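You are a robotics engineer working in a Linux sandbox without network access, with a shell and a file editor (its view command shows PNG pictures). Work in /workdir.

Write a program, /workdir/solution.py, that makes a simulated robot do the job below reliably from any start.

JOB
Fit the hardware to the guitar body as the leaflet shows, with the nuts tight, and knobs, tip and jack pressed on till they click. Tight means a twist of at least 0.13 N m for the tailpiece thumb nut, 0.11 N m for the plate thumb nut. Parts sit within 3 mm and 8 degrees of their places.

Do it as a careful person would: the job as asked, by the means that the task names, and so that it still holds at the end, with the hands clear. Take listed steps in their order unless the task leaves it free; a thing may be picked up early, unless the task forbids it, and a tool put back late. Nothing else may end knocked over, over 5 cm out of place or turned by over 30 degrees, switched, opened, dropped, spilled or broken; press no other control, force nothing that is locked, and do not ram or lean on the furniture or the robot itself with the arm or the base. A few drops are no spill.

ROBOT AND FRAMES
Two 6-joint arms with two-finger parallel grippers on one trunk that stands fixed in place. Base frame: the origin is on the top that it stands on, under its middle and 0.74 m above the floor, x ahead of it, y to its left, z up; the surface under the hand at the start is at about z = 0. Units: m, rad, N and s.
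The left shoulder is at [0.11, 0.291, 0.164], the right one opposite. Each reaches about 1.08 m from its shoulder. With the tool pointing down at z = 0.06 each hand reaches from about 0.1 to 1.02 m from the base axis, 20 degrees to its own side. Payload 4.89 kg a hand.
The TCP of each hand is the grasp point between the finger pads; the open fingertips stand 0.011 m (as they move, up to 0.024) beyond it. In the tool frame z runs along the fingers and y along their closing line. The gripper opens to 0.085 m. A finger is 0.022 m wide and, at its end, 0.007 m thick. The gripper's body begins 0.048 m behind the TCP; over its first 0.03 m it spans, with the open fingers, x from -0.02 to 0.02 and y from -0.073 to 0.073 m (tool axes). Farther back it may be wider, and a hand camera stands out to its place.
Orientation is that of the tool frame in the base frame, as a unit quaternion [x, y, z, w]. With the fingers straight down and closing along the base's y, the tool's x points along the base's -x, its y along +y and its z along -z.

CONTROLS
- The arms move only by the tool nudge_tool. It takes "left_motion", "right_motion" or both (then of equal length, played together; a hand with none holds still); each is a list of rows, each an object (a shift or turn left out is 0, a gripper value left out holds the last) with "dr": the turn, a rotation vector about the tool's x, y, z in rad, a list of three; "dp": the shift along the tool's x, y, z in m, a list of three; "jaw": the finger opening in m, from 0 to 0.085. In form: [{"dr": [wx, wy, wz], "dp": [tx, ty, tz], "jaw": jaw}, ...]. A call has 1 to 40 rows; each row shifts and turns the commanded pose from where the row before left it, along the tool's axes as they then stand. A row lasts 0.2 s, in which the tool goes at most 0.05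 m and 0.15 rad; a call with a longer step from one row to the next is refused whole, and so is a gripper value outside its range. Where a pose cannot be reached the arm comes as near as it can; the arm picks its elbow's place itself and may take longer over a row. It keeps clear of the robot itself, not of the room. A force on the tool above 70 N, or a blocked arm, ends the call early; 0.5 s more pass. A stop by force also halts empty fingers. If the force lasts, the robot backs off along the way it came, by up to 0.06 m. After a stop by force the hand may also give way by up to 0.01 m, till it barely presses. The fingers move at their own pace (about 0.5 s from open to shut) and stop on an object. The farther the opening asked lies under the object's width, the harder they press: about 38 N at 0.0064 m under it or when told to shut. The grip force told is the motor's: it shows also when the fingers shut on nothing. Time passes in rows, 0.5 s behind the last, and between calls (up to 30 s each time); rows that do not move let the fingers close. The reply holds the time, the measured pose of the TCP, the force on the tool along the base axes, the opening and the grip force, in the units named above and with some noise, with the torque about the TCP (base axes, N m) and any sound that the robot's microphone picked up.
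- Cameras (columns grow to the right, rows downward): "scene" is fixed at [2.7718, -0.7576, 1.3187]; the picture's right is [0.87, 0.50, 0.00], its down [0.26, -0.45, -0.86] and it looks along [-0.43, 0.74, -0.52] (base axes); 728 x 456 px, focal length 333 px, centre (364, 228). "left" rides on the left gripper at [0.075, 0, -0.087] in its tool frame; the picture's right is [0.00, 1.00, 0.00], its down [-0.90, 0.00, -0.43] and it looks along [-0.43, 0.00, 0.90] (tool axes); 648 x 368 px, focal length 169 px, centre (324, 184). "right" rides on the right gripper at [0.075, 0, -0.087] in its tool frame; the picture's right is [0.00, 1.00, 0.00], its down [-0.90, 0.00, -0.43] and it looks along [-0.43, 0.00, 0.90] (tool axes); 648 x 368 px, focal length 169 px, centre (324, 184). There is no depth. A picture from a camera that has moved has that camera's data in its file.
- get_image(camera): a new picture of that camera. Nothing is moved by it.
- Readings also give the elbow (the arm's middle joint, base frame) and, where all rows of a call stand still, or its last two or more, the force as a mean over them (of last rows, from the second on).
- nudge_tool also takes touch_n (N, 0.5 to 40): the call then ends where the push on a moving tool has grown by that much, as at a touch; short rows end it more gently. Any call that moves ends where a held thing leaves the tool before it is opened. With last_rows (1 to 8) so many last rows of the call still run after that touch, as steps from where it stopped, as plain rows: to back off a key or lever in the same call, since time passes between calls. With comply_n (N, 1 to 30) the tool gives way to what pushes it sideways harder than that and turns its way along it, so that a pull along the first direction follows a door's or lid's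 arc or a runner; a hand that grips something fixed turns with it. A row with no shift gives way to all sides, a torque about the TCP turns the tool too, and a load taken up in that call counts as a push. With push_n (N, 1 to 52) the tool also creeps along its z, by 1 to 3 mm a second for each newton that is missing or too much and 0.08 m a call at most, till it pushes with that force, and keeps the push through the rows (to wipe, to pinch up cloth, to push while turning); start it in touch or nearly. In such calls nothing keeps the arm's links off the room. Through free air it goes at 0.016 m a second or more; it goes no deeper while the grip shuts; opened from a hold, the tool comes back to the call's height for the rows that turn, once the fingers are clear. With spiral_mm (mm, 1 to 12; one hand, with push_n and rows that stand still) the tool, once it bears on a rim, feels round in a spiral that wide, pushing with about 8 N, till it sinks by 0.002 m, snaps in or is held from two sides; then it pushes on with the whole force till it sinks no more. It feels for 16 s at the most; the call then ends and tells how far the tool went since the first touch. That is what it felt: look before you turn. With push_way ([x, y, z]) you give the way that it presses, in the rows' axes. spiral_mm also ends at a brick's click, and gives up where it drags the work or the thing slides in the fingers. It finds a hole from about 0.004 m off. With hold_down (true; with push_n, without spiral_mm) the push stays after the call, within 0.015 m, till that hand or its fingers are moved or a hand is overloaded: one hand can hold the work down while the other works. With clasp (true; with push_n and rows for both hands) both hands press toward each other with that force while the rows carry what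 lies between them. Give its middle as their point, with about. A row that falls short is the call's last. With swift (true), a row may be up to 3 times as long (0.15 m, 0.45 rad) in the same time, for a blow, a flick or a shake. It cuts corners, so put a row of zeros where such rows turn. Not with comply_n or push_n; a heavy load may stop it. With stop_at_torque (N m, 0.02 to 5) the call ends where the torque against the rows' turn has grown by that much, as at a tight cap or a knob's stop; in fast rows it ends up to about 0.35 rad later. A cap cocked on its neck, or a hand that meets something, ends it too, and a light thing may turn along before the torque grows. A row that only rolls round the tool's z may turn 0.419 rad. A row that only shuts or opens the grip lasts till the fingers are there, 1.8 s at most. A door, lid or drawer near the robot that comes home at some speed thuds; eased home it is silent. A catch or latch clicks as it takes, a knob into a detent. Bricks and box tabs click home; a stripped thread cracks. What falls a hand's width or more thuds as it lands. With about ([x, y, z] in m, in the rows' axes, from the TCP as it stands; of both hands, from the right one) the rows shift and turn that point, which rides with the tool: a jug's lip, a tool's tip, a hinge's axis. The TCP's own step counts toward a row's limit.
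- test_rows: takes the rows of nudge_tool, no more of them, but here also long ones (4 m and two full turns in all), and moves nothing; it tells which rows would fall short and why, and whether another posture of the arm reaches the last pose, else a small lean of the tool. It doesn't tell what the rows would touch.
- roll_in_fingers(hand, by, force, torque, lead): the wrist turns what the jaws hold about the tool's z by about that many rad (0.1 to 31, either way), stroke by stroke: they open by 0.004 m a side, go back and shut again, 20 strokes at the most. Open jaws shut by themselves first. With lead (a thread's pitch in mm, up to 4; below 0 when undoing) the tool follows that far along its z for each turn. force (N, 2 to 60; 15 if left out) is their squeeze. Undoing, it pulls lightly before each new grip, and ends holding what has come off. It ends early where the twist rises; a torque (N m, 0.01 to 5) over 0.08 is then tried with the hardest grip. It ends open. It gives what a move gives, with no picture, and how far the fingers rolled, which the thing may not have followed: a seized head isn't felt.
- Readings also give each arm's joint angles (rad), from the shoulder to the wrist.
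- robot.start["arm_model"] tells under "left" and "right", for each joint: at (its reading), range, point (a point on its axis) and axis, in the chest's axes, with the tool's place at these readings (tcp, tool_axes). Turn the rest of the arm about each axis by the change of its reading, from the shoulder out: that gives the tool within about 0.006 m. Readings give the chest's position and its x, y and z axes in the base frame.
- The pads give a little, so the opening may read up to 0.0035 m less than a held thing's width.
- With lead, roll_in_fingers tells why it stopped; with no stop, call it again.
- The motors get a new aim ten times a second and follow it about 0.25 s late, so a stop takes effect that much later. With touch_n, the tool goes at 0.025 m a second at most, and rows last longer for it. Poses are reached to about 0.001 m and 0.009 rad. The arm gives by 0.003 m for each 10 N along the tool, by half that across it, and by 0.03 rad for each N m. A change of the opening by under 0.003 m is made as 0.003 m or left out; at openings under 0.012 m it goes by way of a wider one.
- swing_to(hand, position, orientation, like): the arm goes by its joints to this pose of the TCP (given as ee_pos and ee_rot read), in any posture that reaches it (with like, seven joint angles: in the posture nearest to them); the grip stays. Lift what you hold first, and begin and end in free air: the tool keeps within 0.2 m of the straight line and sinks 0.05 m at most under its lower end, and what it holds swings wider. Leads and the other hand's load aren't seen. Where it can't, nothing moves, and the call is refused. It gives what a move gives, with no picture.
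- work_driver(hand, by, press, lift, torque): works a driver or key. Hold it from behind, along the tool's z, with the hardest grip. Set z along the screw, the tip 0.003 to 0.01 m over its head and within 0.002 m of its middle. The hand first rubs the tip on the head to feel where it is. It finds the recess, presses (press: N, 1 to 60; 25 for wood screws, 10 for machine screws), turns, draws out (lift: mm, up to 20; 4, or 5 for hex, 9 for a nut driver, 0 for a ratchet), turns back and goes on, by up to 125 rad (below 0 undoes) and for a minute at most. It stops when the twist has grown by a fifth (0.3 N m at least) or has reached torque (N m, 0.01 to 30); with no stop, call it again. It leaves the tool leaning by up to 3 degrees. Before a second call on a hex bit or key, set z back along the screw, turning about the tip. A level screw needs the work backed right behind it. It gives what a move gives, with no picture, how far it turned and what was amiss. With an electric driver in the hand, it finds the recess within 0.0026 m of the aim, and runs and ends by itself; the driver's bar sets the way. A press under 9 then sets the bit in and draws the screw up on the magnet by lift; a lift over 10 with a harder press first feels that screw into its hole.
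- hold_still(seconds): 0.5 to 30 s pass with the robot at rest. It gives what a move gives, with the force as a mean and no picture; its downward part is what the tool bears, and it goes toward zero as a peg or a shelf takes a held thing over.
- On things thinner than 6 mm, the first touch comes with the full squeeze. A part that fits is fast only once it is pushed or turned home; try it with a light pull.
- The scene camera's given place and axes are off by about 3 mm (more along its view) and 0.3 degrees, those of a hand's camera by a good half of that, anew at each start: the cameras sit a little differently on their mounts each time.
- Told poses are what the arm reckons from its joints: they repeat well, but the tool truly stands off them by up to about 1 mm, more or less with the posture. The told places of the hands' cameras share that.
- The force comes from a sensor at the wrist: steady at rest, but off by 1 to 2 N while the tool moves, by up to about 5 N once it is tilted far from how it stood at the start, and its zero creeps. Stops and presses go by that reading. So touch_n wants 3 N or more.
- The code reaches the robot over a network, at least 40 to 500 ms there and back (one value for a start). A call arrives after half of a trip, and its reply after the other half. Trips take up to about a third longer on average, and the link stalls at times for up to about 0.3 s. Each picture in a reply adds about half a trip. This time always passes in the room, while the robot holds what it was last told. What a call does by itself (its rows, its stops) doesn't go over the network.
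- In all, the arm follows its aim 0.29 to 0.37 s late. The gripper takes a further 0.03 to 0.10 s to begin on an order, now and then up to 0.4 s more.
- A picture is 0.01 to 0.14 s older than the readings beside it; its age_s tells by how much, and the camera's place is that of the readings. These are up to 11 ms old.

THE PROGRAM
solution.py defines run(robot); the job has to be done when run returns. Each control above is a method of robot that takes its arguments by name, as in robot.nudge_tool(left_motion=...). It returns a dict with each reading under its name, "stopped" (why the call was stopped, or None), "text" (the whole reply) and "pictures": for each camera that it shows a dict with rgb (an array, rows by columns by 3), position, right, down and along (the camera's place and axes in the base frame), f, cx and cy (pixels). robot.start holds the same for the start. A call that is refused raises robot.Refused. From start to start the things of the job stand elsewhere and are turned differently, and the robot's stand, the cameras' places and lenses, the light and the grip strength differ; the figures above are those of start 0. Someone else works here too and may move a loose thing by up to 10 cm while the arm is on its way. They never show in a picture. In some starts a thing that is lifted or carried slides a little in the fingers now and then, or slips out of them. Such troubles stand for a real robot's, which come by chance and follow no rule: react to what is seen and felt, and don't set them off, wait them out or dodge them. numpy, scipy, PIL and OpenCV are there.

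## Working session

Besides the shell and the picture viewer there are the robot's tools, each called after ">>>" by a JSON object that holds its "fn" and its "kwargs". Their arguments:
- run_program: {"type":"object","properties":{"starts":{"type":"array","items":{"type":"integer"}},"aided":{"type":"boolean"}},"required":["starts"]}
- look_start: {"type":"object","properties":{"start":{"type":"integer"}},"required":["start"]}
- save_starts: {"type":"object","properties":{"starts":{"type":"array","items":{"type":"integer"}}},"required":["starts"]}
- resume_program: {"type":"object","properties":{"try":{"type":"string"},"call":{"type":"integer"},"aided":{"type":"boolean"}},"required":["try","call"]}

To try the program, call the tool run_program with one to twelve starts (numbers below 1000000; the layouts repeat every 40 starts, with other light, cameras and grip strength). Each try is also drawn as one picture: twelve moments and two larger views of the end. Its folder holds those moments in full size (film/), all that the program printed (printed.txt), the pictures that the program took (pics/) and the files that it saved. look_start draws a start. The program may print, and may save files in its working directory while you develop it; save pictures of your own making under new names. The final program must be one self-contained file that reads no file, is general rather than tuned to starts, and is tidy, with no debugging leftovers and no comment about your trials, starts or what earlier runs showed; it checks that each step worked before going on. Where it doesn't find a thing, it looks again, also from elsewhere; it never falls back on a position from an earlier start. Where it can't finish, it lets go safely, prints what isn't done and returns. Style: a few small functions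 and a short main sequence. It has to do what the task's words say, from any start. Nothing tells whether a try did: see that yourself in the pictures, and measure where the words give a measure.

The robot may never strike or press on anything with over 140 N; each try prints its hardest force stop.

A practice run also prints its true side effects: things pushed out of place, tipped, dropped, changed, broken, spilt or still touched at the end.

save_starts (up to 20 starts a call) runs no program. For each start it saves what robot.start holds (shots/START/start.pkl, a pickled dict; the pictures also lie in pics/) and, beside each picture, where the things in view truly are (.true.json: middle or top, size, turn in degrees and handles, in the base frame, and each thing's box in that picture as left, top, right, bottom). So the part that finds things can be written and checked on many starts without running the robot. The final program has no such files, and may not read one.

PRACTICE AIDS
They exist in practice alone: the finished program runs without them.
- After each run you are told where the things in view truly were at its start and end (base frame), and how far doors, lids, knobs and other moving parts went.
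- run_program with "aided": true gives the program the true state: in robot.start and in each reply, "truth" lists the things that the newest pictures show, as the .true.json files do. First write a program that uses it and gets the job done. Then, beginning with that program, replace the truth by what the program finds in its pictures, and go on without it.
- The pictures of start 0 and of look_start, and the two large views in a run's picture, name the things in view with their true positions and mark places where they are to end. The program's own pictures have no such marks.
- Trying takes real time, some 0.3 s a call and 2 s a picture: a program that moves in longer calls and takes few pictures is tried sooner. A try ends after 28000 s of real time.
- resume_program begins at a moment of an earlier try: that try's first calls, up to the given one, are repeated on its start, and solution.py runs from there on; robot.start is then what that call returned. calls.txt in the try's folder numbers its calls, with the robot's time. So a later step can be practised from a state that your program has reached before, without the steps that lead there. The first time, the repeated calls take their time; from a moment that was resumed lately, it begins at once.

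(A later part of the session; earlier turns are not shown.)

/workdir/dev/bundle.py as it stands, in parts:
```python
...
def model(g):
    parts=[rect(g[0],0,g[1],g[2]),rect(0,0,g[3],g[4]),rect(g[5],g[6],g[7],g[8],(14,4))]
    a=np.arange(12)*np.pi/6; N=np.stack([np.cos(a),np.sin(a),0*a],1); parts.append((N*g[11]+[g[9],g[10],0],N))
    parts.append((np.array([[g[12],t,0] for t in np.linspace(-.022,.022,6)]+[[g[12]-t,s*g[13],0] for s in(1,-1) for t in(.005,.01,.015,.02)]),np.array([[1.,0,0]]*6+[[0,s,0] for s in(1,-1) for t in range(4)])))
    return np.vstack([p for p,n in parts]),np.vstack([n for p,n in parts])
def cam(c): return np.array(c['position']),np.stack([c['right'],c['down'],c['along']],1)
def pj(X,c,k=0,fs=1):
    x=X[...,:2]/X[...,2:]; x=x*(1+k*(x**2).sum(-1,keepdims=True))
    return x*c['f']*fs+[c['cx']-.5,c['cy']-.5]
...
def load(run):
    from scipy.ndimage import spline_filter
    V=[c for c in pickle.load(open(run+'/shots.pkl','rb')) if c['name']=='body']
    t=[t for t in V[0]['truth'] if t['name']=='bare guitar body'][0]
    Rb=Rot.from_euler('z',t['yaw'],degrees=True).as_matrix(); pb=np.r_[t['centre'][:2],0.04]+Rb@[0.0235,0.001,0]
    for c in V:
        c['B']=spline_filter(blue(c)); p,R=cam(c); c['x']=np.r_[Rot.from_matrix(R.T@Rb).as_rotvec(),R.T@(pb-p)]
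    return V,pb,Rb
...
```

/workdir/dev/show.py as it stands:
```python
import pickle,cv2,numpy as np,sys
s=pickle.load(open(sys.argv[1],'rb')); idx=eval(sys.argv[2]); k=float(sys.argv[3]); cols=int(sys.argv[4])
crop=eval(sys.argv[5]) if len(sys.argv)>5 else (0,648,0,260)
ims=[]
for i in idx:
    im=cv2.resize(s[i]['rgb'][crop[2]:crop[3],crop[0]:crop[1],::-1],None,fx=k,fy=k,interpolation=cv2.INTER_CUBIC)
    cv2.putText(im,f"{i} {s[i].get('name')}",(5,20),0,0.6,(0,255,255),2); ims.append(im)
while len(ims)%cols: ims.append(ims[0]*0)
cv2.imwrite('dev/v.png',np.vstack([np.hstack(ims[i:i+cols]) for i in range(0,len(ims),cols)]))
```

View /workdir/start0/pics/000_scene.png

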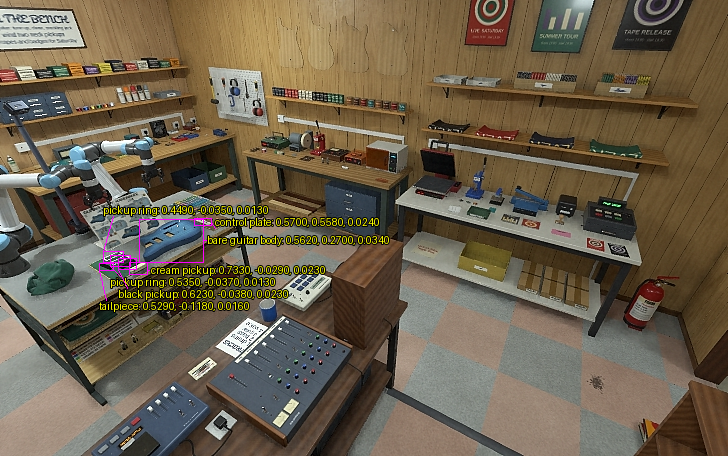

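View /workdir/dev/leaflet.png

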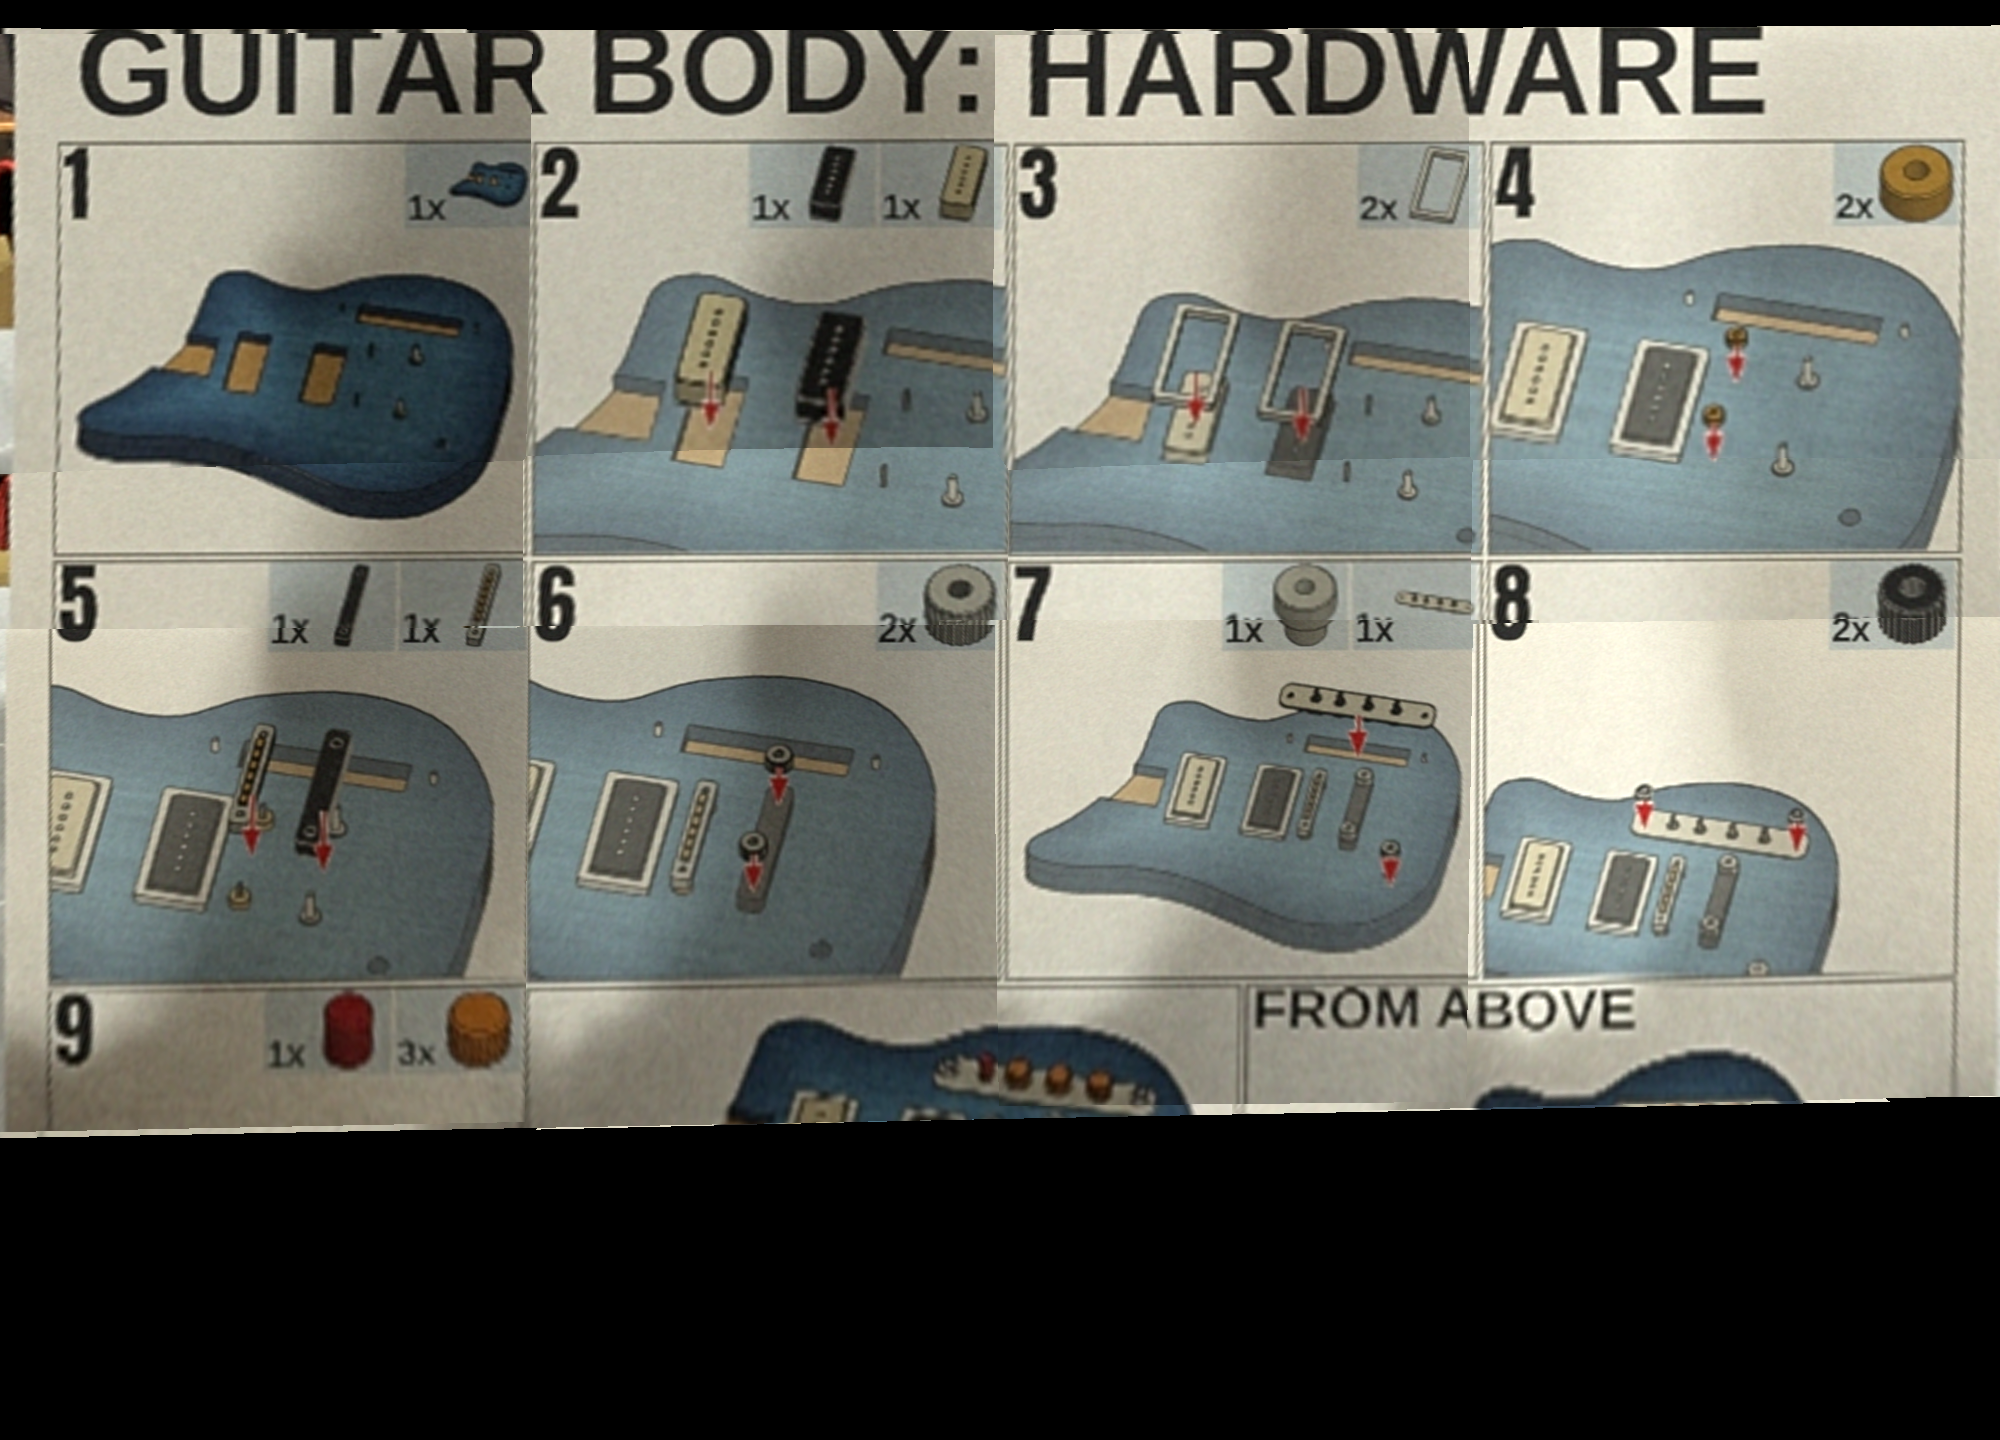

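```bash
cd /workdir && cat dev/bundle.py && python3 dev/show.py runs/012_start24/shots.pkl "[0,1,6,7,8,9]" 1.3 2
```

```text
import sys; sys.path.insert(0,'/workdir')
import numpy as np, cv2, pickle
from scipy.spatial.transform import Rotation as Rot
from scipy.optimize import least_squares
from scipy.ndimage import map_coordinates, gaussian_filter
names='nu nw nl bw bl cu cv cw cl ju jv jr pu pw'.split()
g0=np.array([-86.4,18.1,43.5,18.1,43.5,76,96.5,57.7,12,151,-75,6.8,-124.5,27.7])*1e-3
def rect(cu,cv,a,b,n=(6,12)):
    P=[];N=[]
    for s in(1,-1):
        for t in np.linspace(-1,1,n[0])*(a-0.004): P.append([cu+t,cv+s*b,0]);N.append([0,s,0])
        for t in np.linspace(-1,1,n[1])*(b-0.004): P.append([cu+s*a,cv+t,0]);N.append([s,0,0])
    return np.array(P),np.array(N,float)
def model(g):
    parts=[rect(g[0],0,g[1],g[2]),rect(0,0,g[3],g[4]),rect(g[5],g[6],g[7],g[8],(14,4))]
    a=np.arange(12)*np.pi/6; N=np.stack([np.cos(a),np.sin(a),0*a],1); parts.append((N*g[11]+[g[9],g[10],0],N))
    parts.append((np.array([[g[12],t,0] for t in np.linspace(-.022,.022,6)]+[[g[12]-t,s*g[13],0] for s in(1,-1) for t in(.005,.01,.015,.02)]),np.array([[1.,0,0]]*6+[[0,s,0] for s in(1,-1) for t in range(4)])))
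    return np.vstack([p for p,n in parts]),np.vstack([n for p,n in parts])
def cam(c): return np.array(c['position']),np.stack([c['right'],c['down'],c['along']],1)
def pj(X,c,k=0,fs=1):
    x=X[...,:2]/X[...,2:]; x=x*(1+k*(x**2).sum(-1,keepdims=True))
    return x*c['f']*fs+[c['cx']-.5,c['cy']-.5]
def tocam(P,x): return Rot.from_rotvec(x[:3]).apply(P)+x[3:6]
def blue(c):
    im=c['rgb'].astype(float); return gaussian_filter(im[...,2]-im[...,0],0.6)
def edges(c,x,g,w):
    P,N=model(g); X=tocam(P,x); uv=pj(X,c); t=pj(tocam(P+np.cross(N,[0,0,1])*1e-3,x),c)-uv; n=t[:,::-1]*[1,-1]; n/=np.linalg.norm(n,axis=1,keepdims=True)
    n*=np.sign((n*(pj(tocam(P+N*1e-3,x),c)-uv)).sum(1))[:,None]
    s=np.arange(-w-1,w+1.01,.25); Q=uv[:,None]+s[None,:,None]*n[:,None]
    pr=map_coordinates(c['B'],[Q[...,1],Q[...,0]],order=3,prefilter=False); d=pr[:,8:]-pr[:,:-8]; s=s[4:-4]
    k=np.clip(d.argmax(1),1,len(s)-2); i=np.arange(len(P)); a,b,e=d[i,k-1],d[i,k],d[i,k+1]
    off=s[k]+.25*np.clip(.5*(a-e)/(a-2*b+e-1e-9),-1,1)
    ok=(X[:,2]>.02)&(uv[:,0]>4)&(uv[:,0]<643)&(uv[:,1]>4)&(uv[:,1]<200)&(b>20)&(abs(off)<w-.3)
    return np.where(ok)[0],(uv+off[:,None]*n)[ok],n[ok]
def pnp(c,x,g):
    for w in(5,3,2,2):
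        i,q,n=edges(c,x,g,w); P=model(g)[0][i]; x0=x
        r=least_squares(lambda x:np.r_[((pj(tocam(P,x),c)-q)*n).sum(1),(x-x0)*[3,3,3,30,30,30]],x,loss='cauchy',f_scale=.3,x_scale=[1,1,1,.1,.1,.1]); x=r.x
    return x,(i,q,n),r.fun[:-6]
def load(run):
    from scipy.ndimage import spline_filter
    V=[c for c in pickle.load(open(run+'/shots.pkl','rb')) if c['name']=='body']
    t=[t for t in V[0]['truth'] if t['name']=='bare guitar body'][0]
    Rb=Rot.from_euler('z',t['yaw'],degrees=True).as_matrix(); pb=np.r_[t['centre'][:2],0.04]+Rb@[0.0235,0.001,0]
    for c in V:
        c['B']=spline_filter(blue(c)); p,R=cam(c); c['x']=np.r_[Rot.from_matrix(R.T@Rb).as_rotvec(),R.T@(pb-p)]
    return V,pb,Rb
if __name__=='__main__':
  for run in sys.argv[1:]:
    V,pb,Rb=load(run); g=g0
    for it in range(2):
        for c in V: c['x'],c['e'],r=pnp(c,c['x'],g)
        def res(z):
            g=np.r_[g0[0],z[:13]]; P=model(g)[0]
            return np.concatenate([((pj(tocam(P[c['e'][0]],z[15+6*j:21+6*j]),c,z[13],z[14])-c['e'][1])*c['e'][2]).sum(1) for j,c in enumerate(V)])
        z=np.r_[g[1:],0,1,np.concatenate([c['x'] for c in V])]
        r=least_squares(res,z,loss='cauchy',f_scale=.3,x_scale='jac',max_nfev=15); z=r.x; g=np.r_[g0[0],z[:13]]
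        for j,c in enumerate(V): c['x']=z[15+6*j:21+6*j]
    print(run,'rms',np.median(abs(r.fun))*1.48,len(r.fun),'k',z[13],'fs',z[14]); print(dict(zip(names,np.round(g*1e3,2).tolist())))
    # hand-eye: true camera = told camera * (rot, shift); scale of the model
    def he(y,V=V):
        out=[]
        for c in V:
            p,R=cam(c); Rt=R@Rot.from_rotvec(y[:3]).as_matrix(); pt=p+R@y[3:6]
            Rb=Rot.from_rotvec(y[6:9]).as_matrix(); Rc=Rot.from_rotvec(c['x'][:3]).as_matrix()
            pc=y[9:12]-Rb@Rc.T@c['x'][3:]*y[12]
            out.append(np.r_[(pc-pt)*1e3,Rot.from_matrix(Rb@Rc.T@Rt.T).as_rotvec()*150])
        return np.concatenate(out)
    r=least_squares(he,np.r_[np.zeros(6),Rot.from_matrix(Rb).as_rotvec(),pb,1],loss='soft_l1',f_scale=.3,x_scale='jac'); y=r.x
    print('mount rot deg',np.degrees(y[:3]).round(2),'shift mm',(y[3:6]*1e3).round(2),'body',np.degrees(y[6:9]).round(2),y[9:12].round(4),'scale',y[12].round(4))
    if len(sys.argv)==2: print(r.fun.reshape(-1,6).round(2))
    else: print(r.fun.reshape(-1,6).std(0).round(2))
    pickle.dump((V,y,g),open('dev/'+run.split('/')[1]+'.pkl','wb'))
```

View /workdir/dev/v.png

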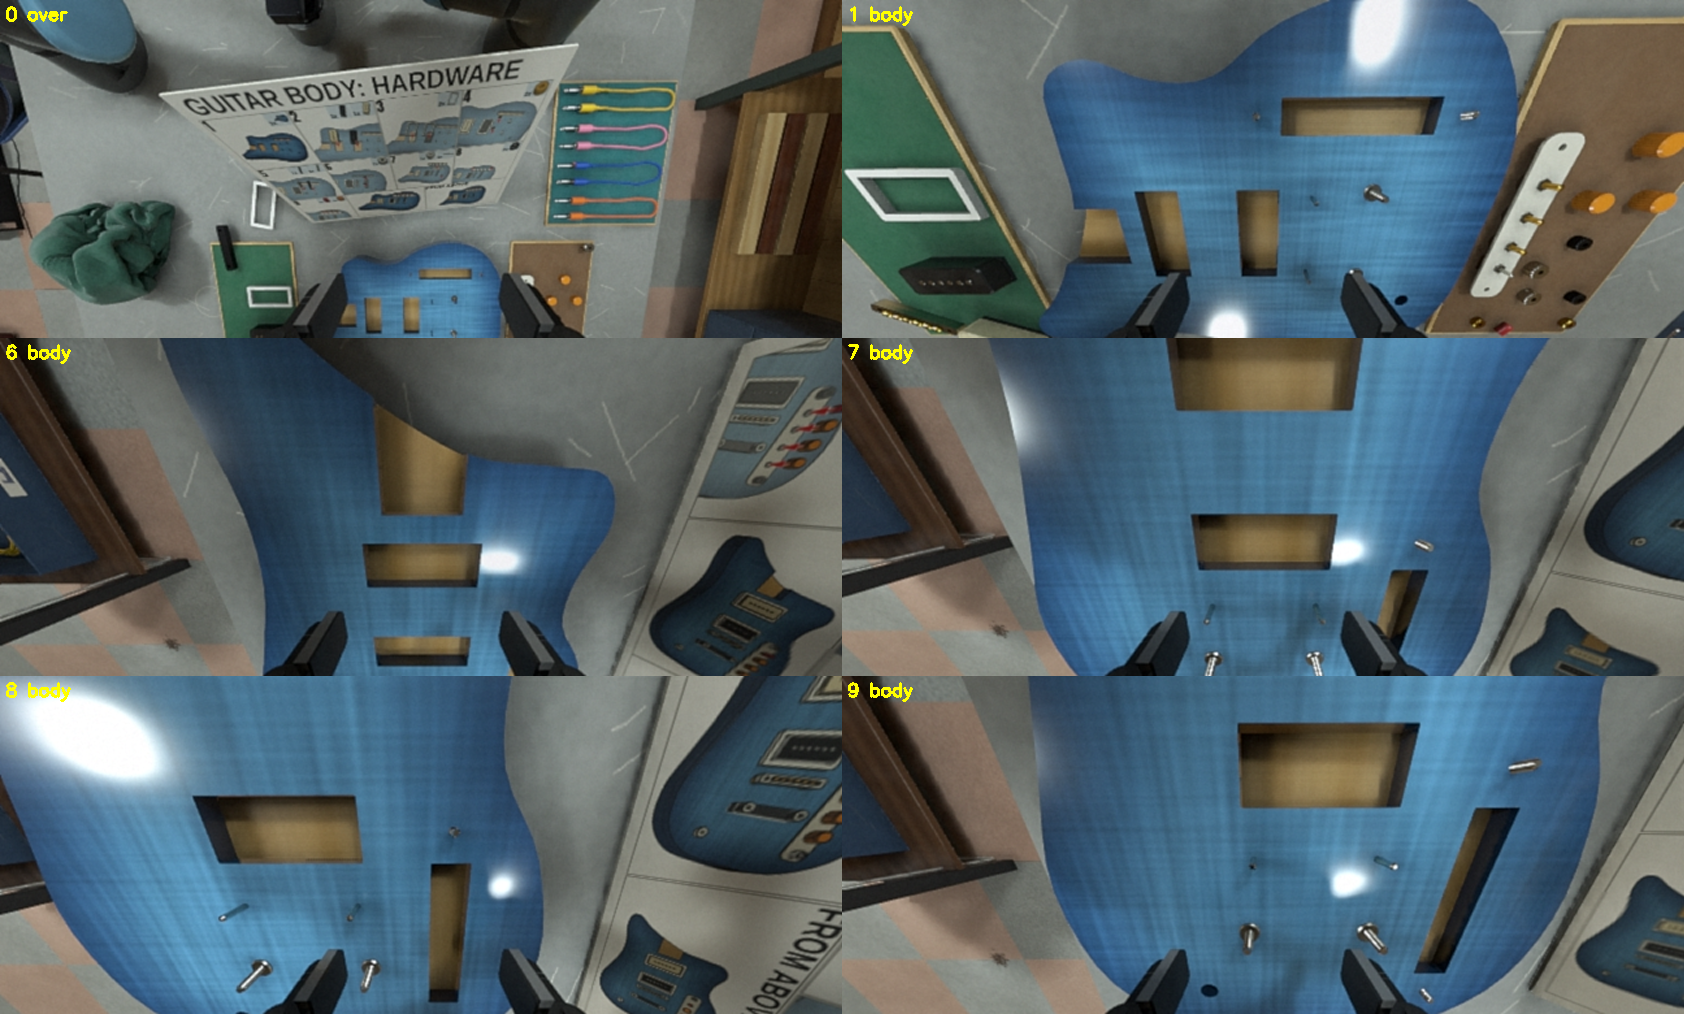

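```bash
cd /workdir && cat > dev/studs.py <<'EOF'
import sys; sys.path.insert(0,'/workdir/dev')
from bundle import *
np.set_printoptions(suppress=True,linewidth=200)
rowsim=[]
for name in sys.argv[1:]:
    V,y,g=pickle.load(open(f'dev/{name}.pkl','rb')); n=len(V)
    def res(z):
        g=z[12:26]; P=model(g)[0]; W=Rot.from_rotvec(z[6:9]).apply(P)+z[9:12]; out=[]
        for j,c in enumerate(V):
            p,R=cam(c); Rt=R@Rot.from_rotvec(z[:3]).as_matrix(); pt=p+R@z[3:6]+z[26+3*j:29+3*j]
            out.append(((pj((W[c['e'][0]]-pt)@Rt,c)-c['e'][1])*c['e'][2]).sum(1))
        out.append(z[26:]*400)
        return np.concatenate(out)
    z=least_squares(res,np.r_[y[:12],g*.99,np.zeros(3*n)],loss='soft_l1',f_scale=.3,x_scale='jac',max_nfev=25).x
    print(name,dict(zip(names,np.round(z[12:26]*1e3,2).tolist())),z[9:12])
    def P2(j,P):
        c=V[j]; p,R=cam(c); Rt=R@Rot.from_rotvec(z[:3]).as_matrix(); pt=p+R@z[3:6]+z[26+3*j:29+3*j]
        W=P@Rot.from_rotvec(z[6:9]).as_matrix().T+z[9:12]; X=(W-pt)@Rt
        return pj(X,c),X[...,2]
    ims=[]
    for nm,(u,v),h in (('post+',(45.5,36.5),14),('post-',(45.5,-36.5),14),('tail+',(95,40.5),22),('tail-',(95,-40.5),22),('pl0',(0,96.8),10),('pl1',(152,96.8),10)):
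        s=np.arange(-8,8.01,.1); U,Vv,H=np.meshgrid(s+u,s+v,np.linspace(5 if h>20 else 1,h,10),indexing='ij'); P=np.stack([U,Vv,H],-1)*1e-3
        acc=0;W=0; sl=0; 
        s2=np.arange(-8,8.01,.1); hh=np.arange(-4,30,.2)
        for j,c in enumerate(V):
            uv,d=P2(j,P)
            if uv[...,0].min()<3 or uv[...,0].max()>644 or uv[...,1].min()<3 or uv[...,1].max()>200 or d.min()<0.02: continue
            im=c['rgb'].astype(np.float32); B=(im[...,2]-im[...,0])/(im.sum(-1)+30)
            val=map_coordinates(B,[uv[...,1],uv[...,0]],order=1); m=np.median(val)
            if m<0.15: continue
            w=1/d.mean()**2; acc=acc+w*(1-val.mean(-1)/m); W+=w
        a=acc/W; t=np.clip(a-0.6*a.max(),0,None); cu=(t.sum(1)@s)/t.sum()+u; cv=(t.sum(0)@s)/t.sum()+v
        print('  ',nm,round(cu,2),round(cv,2),'peak',a.max().round(2),'halfmax dia',round(2*np.sqrt((a>a.max()/2).sum()*.01/np.pi),2))
        ims.append((np.clip(a/a.max(),0,1)*255).astype(np.uint8))
    rowsim.append(np.hstack(ims))
cv2.imwrite('dev/v.png',np.vstack(rowsim))
EOF
python3 dev/studs.py 012_start24 012_start33 012_start32
```

```text
012_start24 {'nu': -85.86, 'nw': 17.99, 'nl': 43.37, 'bw': 17.99, 'bl': 43.38, 'cu': 76.01, 'cv': 96.73, 'cw': 57.64, 'cl': 12.22, 'ju': 150.66, 'jv': -75.25, 'jr': 6.78, 'pu': -124.12, 'pw': 27.78} [0.61918914 0.19556852 0.04357043]
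   post+ 48.94 35.77 peak 0.18 halfmax dia 10.18
   post- 47.69 -39.62 peak 0.25 halfmax dia 5.15
   tail+ 94.78 40.79 peak 1.1 halfmax dia 10.56Traceback (most recent call last):
  File "/workdir/dev/studs.py", line 32, in <module>
    a=acc/W; t=np.clip(a-0.6*a.max(),0,None); cu=(t.sum(1)@s)/t.sum()+u; cv=(t.sum(0)@s)/t.sum()+v
      ~~~^~
ZeroDivisionError: division by zero
```

```bash
cd /workdir && python3 dev/show.py runs/007_start0/shots.pkl "list(range(10,21))" 1.5 3 "(124,524,0,230)"
```

```text
(no output)
```

View /workdir/dev/v.png

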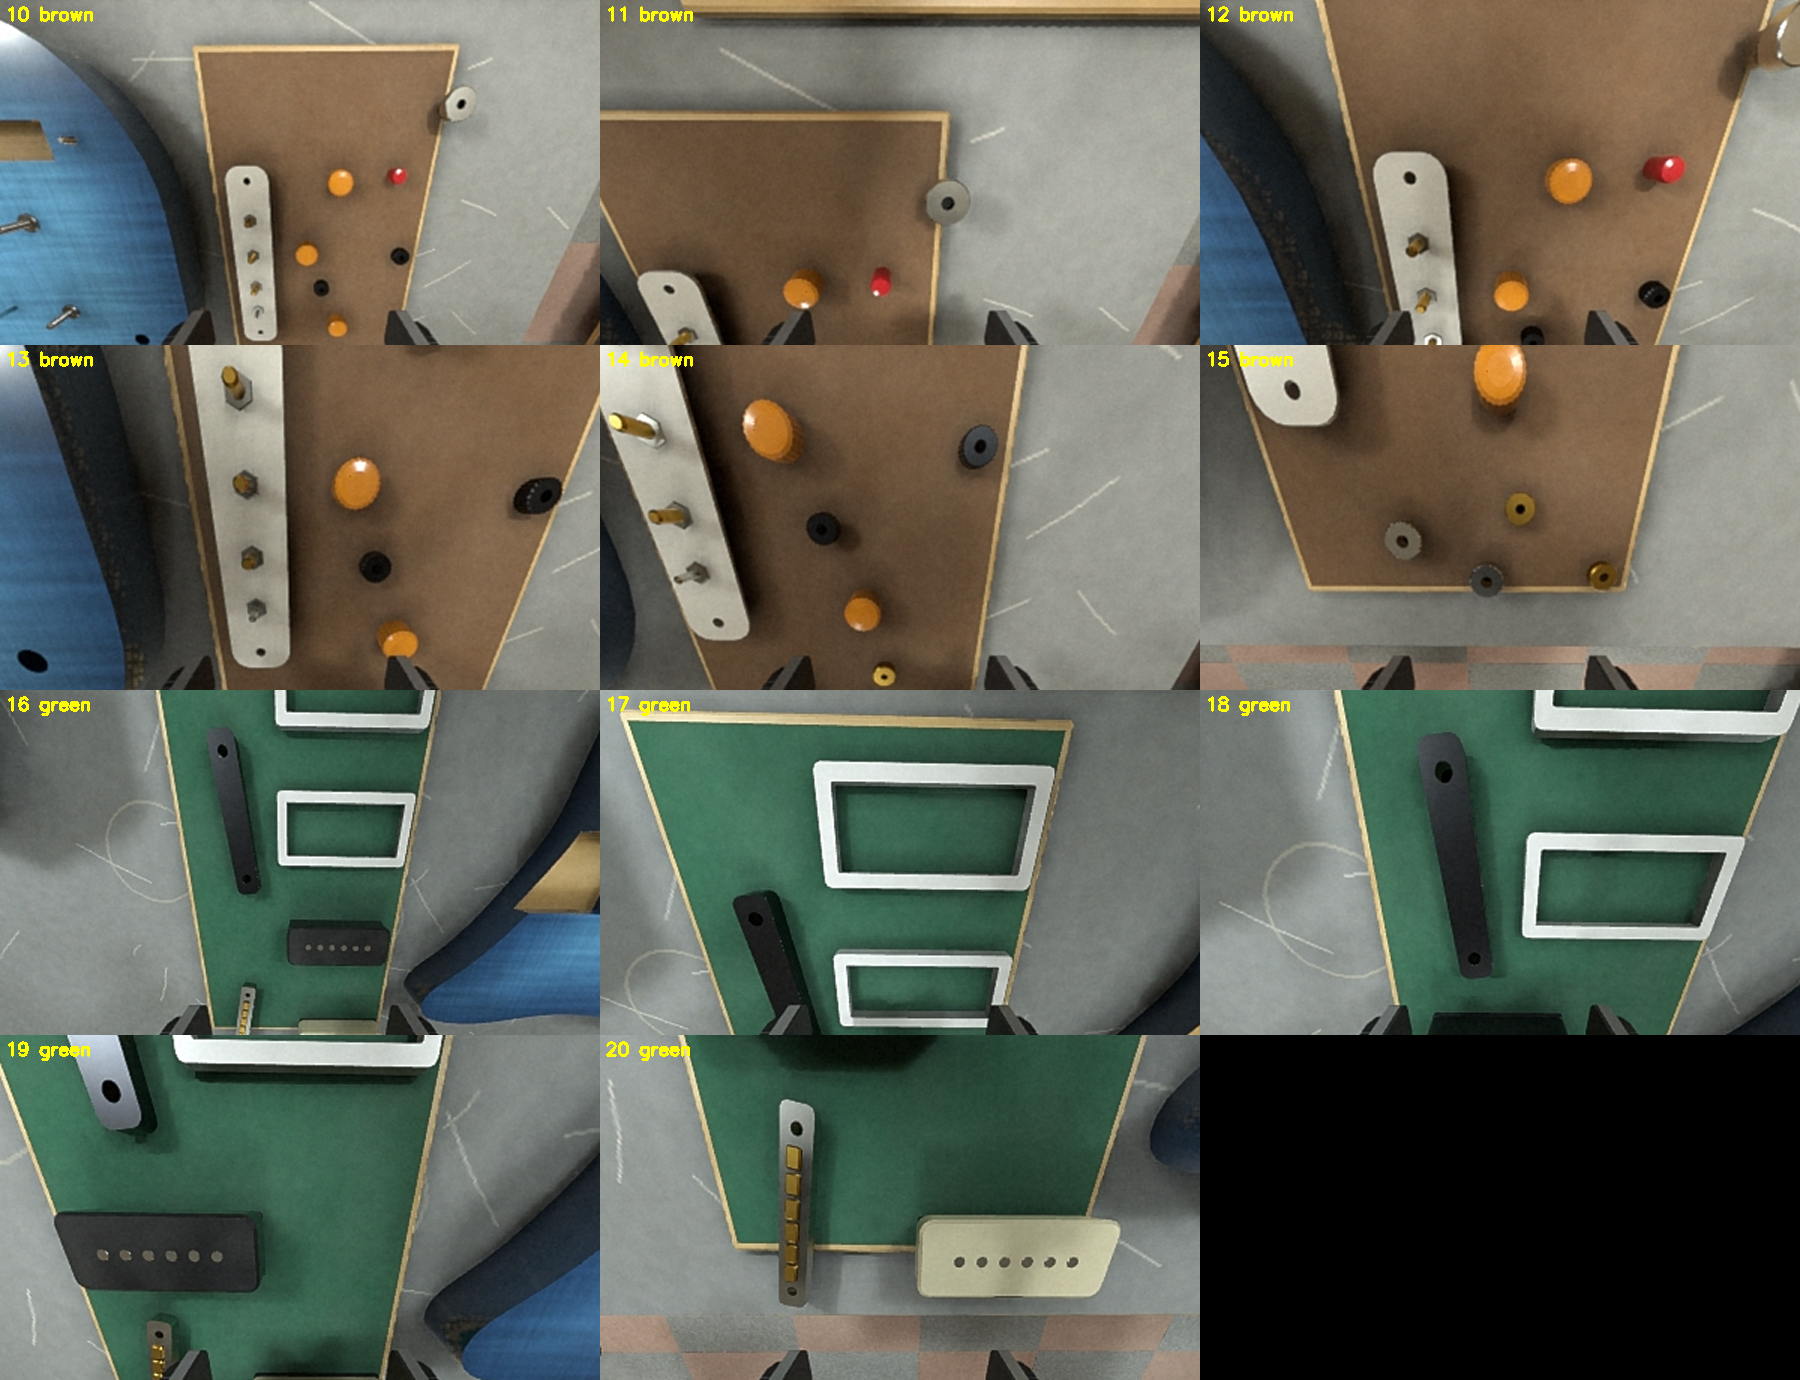

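```bash
cd /workdir && python3 - <<'EOF'
s=open('dev/studs.py').read()
a=s.index("        acc=0;W=0"); b=s.index("        ims.append")
s=s[:a]+'''        acc=0;W=0; k=0
        for j,c in enumerate(V):
            uv,d=P2(j,P[80:81,80:81])
            if uv[...,0].min()<8 or uv[...,0].max()>640 or uv[...,1].min()<8 or uv[...,1].max()>200 or d.min()<0.02: continue
            uv,d=P2(j,P)
            im=c['rgb']; med=cv2.medianBlur(im,21).astype(np.float32); D=np.abs(im-med).sum(-1)/(med.sum(-1)+30)
            if map_coordinates(med[...,0],[uv[80,80,:,1],uv[80,80,:,0]],order=1).max()>110: continue
            val=map_coordinates(np.minimum(D,.35),[uv[...,1],uv[...,0]],order=1)
            w=1/d.mean()**2; acc=acc+w*val.mean(-1); W+=w; k+=1
        if not W: ims.append(np.zeros((161,161),np.uint8)); continue
        a=acc/W; t=np.clip(a-0.75*a.max(),0,None); cu=(t.sum(1)@s)/t.sum()+u; cv=(t.sum(0)@s)/t.sum()+v
        print('  ',nm,k,round(cu,2),round(cv,2),'peak',a.max().round(2),'halfmax dia',round(2*np.sqrt((a>a.max()/2).sum()*.01/np.pi),2))
'''+s[b:]
s=s.replace("(45.5,36.5)","(48,37)").replace("(45.5,-36.5)","(48,-37)")
open('dev/studs.py','w').write(s)
EOF
python3 dev/studs.py 012_start24 012_start33 012_start32
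```

```text
012_start24 {'nu': -85.86, 'nw': 17.99, 'nl': 43.37, 'bw': 17.99, 'bl': 43.38, 'cu': 76.01, 'cv': 96.73, 'cw': 57.64, 'cl': 12.22, 'ju': 150.66, 'jv': -75.25, 'jr': 6.78, 'pu': -124.12, 'pw': 27.78} [0.61918914 0.19556852 0.04357043]
   post+ 12 45.87 37.02 peak 0.24 halfmax dia 6.51
   post- 8 46.01 -36.8 peak 0.24 halfmax dia 7.31
   tail+ 10 95.01 40.82 peak 0.32 halfmax dia 12.68
   tail- 4 94.97 -37.58 peak 0.25 halfmax dia 14.21
   pl0 14 0.09 96.84 peak 0.29 halfmax dia 6.57
   pl1 8 151.61 96.73 peak 0.33 halfmax dia 8.08
012_start33 {'nu': -85.73, 'nw': 17.93, 'nl': 43.19, 'bw': 17.92, 'bl': 43.25, 'cu': 76.06, 'cv': 96.56, 'cw': 57.58, 'cl': 12.15, 'ju': 150.45, 'jv': -75.15, 'jr': 6.61, 'pu': -124.0, 'pw': 27.71} [0.5663151  0.19605626 0.04392184]
   post+ 12 45.91 36.51 peak 0.24 halfmax dia 6.62
   post- 8 46.0 -36.85 peak 0.26 halfmax dia 6.8
   tail+ 9 94.48 40.58 peak 0.3 halfmax dia 13.04
   tail- 5 94.0 -39.35 peak 0.26 halfmax dia 14.25
   pl0 14 -0.01 96.74 peak 0.3 halfmax dia 6.31
   pl1 8 151.94 96.29 peak 0.33 halfmax dia 7.25
012_start32 {'nu': -85.84, 'nw': 18.04, 'nl': 43.46, 'bw': 18.05, 'bl': 43.47, 'cu': 76.09, 'cv': 96.78, 'cw': 57.79, 'cl': 12.29, 'ju': 150.71, 'jv': -75.04, 'jr': 6.93, 'pu': -124.04, 'pw': 27.82} [0.61711023 0.24537556 0.04338243]
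   post+ 12 46.1 36.7 peak 0.24 halfmax dia 7.26
   post- 8 46.08 -37.14 peak 0.23 halfmax dia 7.61
   tail+ 10 94.85 40.67 peak 0.31 halfmax dia 12.97
   tail- 4 94.17 -37.16 peak 0.28 halfmax dia 13.96
   pl0 13 0.02 97.04 peak 0.3 halfmax dia 6.62
   pl1 8 151.76 96.78 peak 0.34 halfmax dia 7.66
```

```bash
cd /workdir && python3 -c "
import pickle
s=pickle.load(open('shots/0/start.pkl','rb'))
print(s.keys())
for h in ('left','right'):
    m=s['arm_model'][h]
    for k,v in m.items():
        if isinstance(v,list) and isinstance(v[0],dict):
            for j in v: print(h,j)
        else: print(h,k,v)
"; cat runs/011_start0/printed.txt | cut -c1-260 | head -40
```

```text
dict_keys(['stopped', 'text', 'time', 'left_ee_pos', 'left_ee_rot', 'left_contact_force', 'left_torque', 'left_width', 'left_grip_force', 'left_joint angles', 'left_elbow', 'right_ee_pos', 'right_ee_rot', 'right_contact_force', 'right_torque', 'right_width', 'right_grip_force', 'right_joint angles', 'right_elbow', 'chest position', 'chest axes', 'pictures', 'arm_model'])
left at [-0.37245, -0.45955, 0.00017, 1.89735, 1.4378, 1.56992, -0.3728]
left range [[-2.96706, 2.96706], [-1.65806, 1.95477], [0.0, 0.0], [0.03491, 2.86234], [-1.15192, 4.76475], [-2.96706, 2.96706], [-3.05433, 3.05433]]
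left point [[0.06, 0.42, 0.0], [0.1102, 0.2915, 0.0], [0.1102, 0.2915, 0.0], [-0.113, 0.3449, 0.381], [0.2489, 0.4863, 0.4329], [0.2951, 0.368, 0.4329], [0.3883, 0.4043, 0.3329]]
left axis [[0.0, 0.0, -1.0], [-0.3638, 0.9315, 0.0], [0.0, 0.0, 0.0], [-0.3638, 0.9315, 0.0], [0.3638, -0.9315, 0.0], [0.9315, 0.3638, 0.0], [-0.0003, 0.0008, 1.0]]
left slides [False, False, False, False, False, False, False]
left tcp [0.3883, 0.4042, 0.1909]
left tool_axes [[-1.0, 0.0004, -0.0003], [0.0004, 1.0, -0.0008], [0.0003, -0.0008, -1.0]]
right at [0.71436, 0.13247, 0.0, 1.46171, 1.59436, 1.5708, 0.71401]
right range [[-2.96706, 2.96706], [-1.65806, 1.95477], [0.0, 0.0], [0.03491, 2.86234], [-1.15192, 4.76475], [-2.96706, 2.96706], [-3.05433, 3.05433]]
right point [[0.06, -0.42, 0.0], [-0.0304, -0.3157, 0.0], [-0.0304, -0.3157, 0.0], [0.0978, -0.3779, 0.4213], [0.3939, -0.1212, 0.4122], [0.3107, -0.0253, 0.4122], [0.3863, 0.0403, 0.3122]]
right axis [[0.0, 0.0, 1.0], [-0.6551, 0.7555, 0.0], [0.0, 0.0, 0.0], [-0.6551, 0.7555, 0.0], [0.6551, -0.7555, 0.0], [-0.7555, -0.6551, -0.0002], [0.0002, 0.0, -1.0]]
right slides [False, False, False, False, False, False, False]
right tcp [0.3863, 0.0403, 0.1701]
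right tool_axes [[-1.0, -0.0003, -0.0002], [-0.0003, 1.0, 0.0], [0.0002, 0.0, -1.0]]
move l [0.42   0.3003 0.3996] [0.2 0.1 0. ] f [ 0.3  0.8 -0.9] tq [-0.1   0.05  0.  ] w 0.0853 g 0.0 t 4.8  
move l [0.4    0.0999 0.3999] [0.2 0.  0. ] f [-0.2  0.2 -0.5] tq [-0.02 -0.01  0.01] w 0.0853 g 0.1 t 7.0  
move l [0.2798 0.0503 0.3611] [ 0.  0. 90.] f [ 0.   0.4 -0.1] tq [-0.04  0.   -0.01] w 0.0853 g 0.1 t 10.6  
[0.717, -0.195, 0.0, 1.709, 1.513, 1.571, 2.29]
move l [0.1644 0.06   0.2989] [-23.5 -23.1  87.9] f [ 1.5 -0.3 -0.8] tq [0.06 0.23 0.01] w 0.0853 g 0.0 t 12.6  
[1.232, -0.361, 0.0, 2.115, 1.946, 2.056, 2.758]
move l [0.1914 0.0606 0.2502] [-23.2 -23.   87.8] f [ 0.9  0.1 -0.1] tq [-0.01  0.18 -0.02] w 0.0853 g 0.0 t 16.0  
jaw l [0.1913 0.0605 0.2507] [-23.4 -23.1  87.6] f [ 2.  -0.3  1.1] tq [ 0.06  0.12 -0.17] w 0.0032 g 33.2 t 18.0  
move l [0.1917 0.0605 0.2531] [-23.4 -22.9  87.8] f [ 0.8 -0.3 -2.5] tq [ 0.01  0.11 -0.04] w 0.0028 g 33.4 t 19.4  
up l [0.1918 0.0604 0.2531] [-23.4 -22.9  87.8] f [ 0.9  0.  -2.4] tq [-0.01  0.12 -0.06] w 0.0028 g 33.9 t 20.6  
move l [0.1918 0.0602 0.2558] [-23.4 -22.6  88. ] f [ 0.4 -0.8 -2.6] tq [0.02 0.12 0.  ] w 0.0028 g 33.0 t 21.6  
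up l [0.1917 0.0602 0.2557] [-23.4 -22.7  88. ] f [ 0.5 -1.  -2.6] tq [-0.03  0.12 -0.02] w 0.0028 g 33.7 t 22.9  
move l [0.1919 0.0603 0.2594] [-23.5 -22.4  88. ] f [ 1.  -0.9 -3.4] tq [-0.23  0.28  0.01] w 0.0032 g 33.7 t 23.9  
up l [0.1919 0.0602 0.2594] [-23.6 -22.4  88. ] f [ 0.9 -0.5 -3.5] tq [-0.27  0.27 -0.02] w 0.0032 g 33.0 t 25.1  
move l [0.1917 0.0601 0.2627] [-23.6 -22.6  88. ] f [ 0.7 -0.6 -4.1] tq [-0.23  0.2   0.03] w 0.0032 g 34.2 t 26.2  
up l [0.1913 0.0603 0.2627] [-23.  -23.   87.9] f [ 0.7 -0.6 -3.9] tq [-0.29  0.23  0.01] w 0.0032 g 34.0 t 27.4  
move l [0.1913 0.0599 0.2658] [-23.  -23.   87.9] f [ 0.9 -0.4 -4.1] tq [-0.3   0.25 -0.02] w 0.0032 g 33.6 t 28.4  
up l [0.1914 0.0599 0.2658] [-23.  -23.   87.9] f [ 0.8 -0.2 -4. ] tq [-0.32  0.25 -0.03] w 0.0032 g 33.3 t 29.7  
move l [ 0.1921 -0.0906  0.2653] [-23.  -23.   87.9] f [ 0.7 -0.1 -3.1] tq [-0.34  0.29 -0.03] w 0.0032 g 33.3 t 32.7  ['left hand out of reach, approached as far as the arm can: row 9 (row 9: the arm would meet the other arm; short by 0.019 m and 0.0 rad)']
[1.279, 0.056, 0.0, 1.848, 2.063, 2.058, 2.81]
move l [ 0.1921 -0.0908  0.2508] [-23.1 -23.6  87.9] f [0.1 0.1 1.1] tq [0.13 0.13 0.23] w 0.0032 g 33.2 t 34.7  
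jaw l [ 0.1925 -0.0906  0.2498] [-23.  -23.3  88. ] f [0.2 0.1 0. ] tq [-0.01  0.08 -0.02] w 0.0601 g 0.1 t 36.1  
move l [ 0.1844 -0.0902  0.2626] [-23.  -23.3  88. ] f [ 1.  -0.4 -0.9] tq [ 0.06  0.15 -0.03] w 0.0601 g 0.0 t 37.1  ['left hand out of reach, approached as far as the arm can: row 1 (row 1: the arm would meet the other arm; short by 0.015 m and 0.0 rad)']
move l [0.443  0.039  0.3618] [-0.1  0.3 -0.3] f [-0.3  0.6 -0.6] tq [-0.09 -0.05 -0.01] w 0.0601 g 0.1 t 40.7  
a []
a []
b []
c []
d []
e []
f []
g []
h []
i []
```

```bash
cd /workdir
cat > dev/outline.py <<'EOF'
import sys; sys.path.insert(0,'/workdir/dev')
from bundle import *
np.set_printoptions(suppress=True,linewidth=200)
out=[];bl=[]
for name in sys.argv[1:]:
    V,y,g=pickle.load(open(f'dev/{name}.pkl','rb')); n=len(V)
    def res(z):
        g=z[12:26]; P=model(g)[0]; W=Rot.from_rotvec(z[6:9]).apply(P)+z[9:12]; out=[]
        for j,c in enumerate(V):
            p,R=cam(c); Rt=R@Rot.from_rotvec(z[:3]).as_matrix(); pt=p+R@z[3:6]+z[26+3*j:29+3*j]
            out.append(((pj((W[c['e'][0]]-pt)@Rt,c)-c['e'][1])*c['e'][2]).sum(1))
        out.append(z[26:]*400)
        return np.concatenate(out)
    z=least_squares(res,np.r_[y[:12],g*.99,np.zeros(3*n)],loss='soft_l1',f_scale=.3,x_scale='jac',max_nfev=25).x
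    def P2(j,P):
        c=V[j]; p,R=cam(c); Rt=R@Rot.from_rotvec(z[:3]).as_matrix(); pt=p+R@z[3:6]+z[26+3*j:29+3*j]
        W=P@Rot.from_rotvec(z[6:9]).as_matrix().T+z[9:12]; X=(W-pt)@Rt
        return pj(X,c),X[...,2]
    U,Vv=np.meshgrid(np.arange(-270,220,.5),np.arange(190,-190,-.5)); P=np.stack([U,Vv,0*U],-1)*1e-3
    st=[]
    for j,c in enumerate(V):
        uv,d=P2(j,P); uv=uv.astype(np.float32)
        im=cv2.remap(c['rgb'],uv[...,0],uv[...,1],cv2.INTER_CUBIC).astype(np.float32)
        ok=(uv[...,0]>2)&(uv[...,0]<645)&(uv[...,1]>2)&(uv[...,1]<200)&(d>0.02)&(d<0.27)
        im[~ok]=np.nan; st.append(im)
    m=np.nanmedian(np.array(st),0); out.append(np.nan_to_num(m)); bl.append(m[...,2]-m[...,0]); del st
np.save('dev/body_blue.npy',np.array(bl))
cv2.imwrite('dev/v.png',np.hstack(out[:2])[...,::-1])
EOF
python3 dev/outline.py 012_start24 012_start33 012_start32 2>&1 | tail -3
```

```text
[ WARN:0@20.826] global loadsave.cpp:1063 imwrite_ Unsupported depth image for selected encoder is fallbacked to CV_8U.
```

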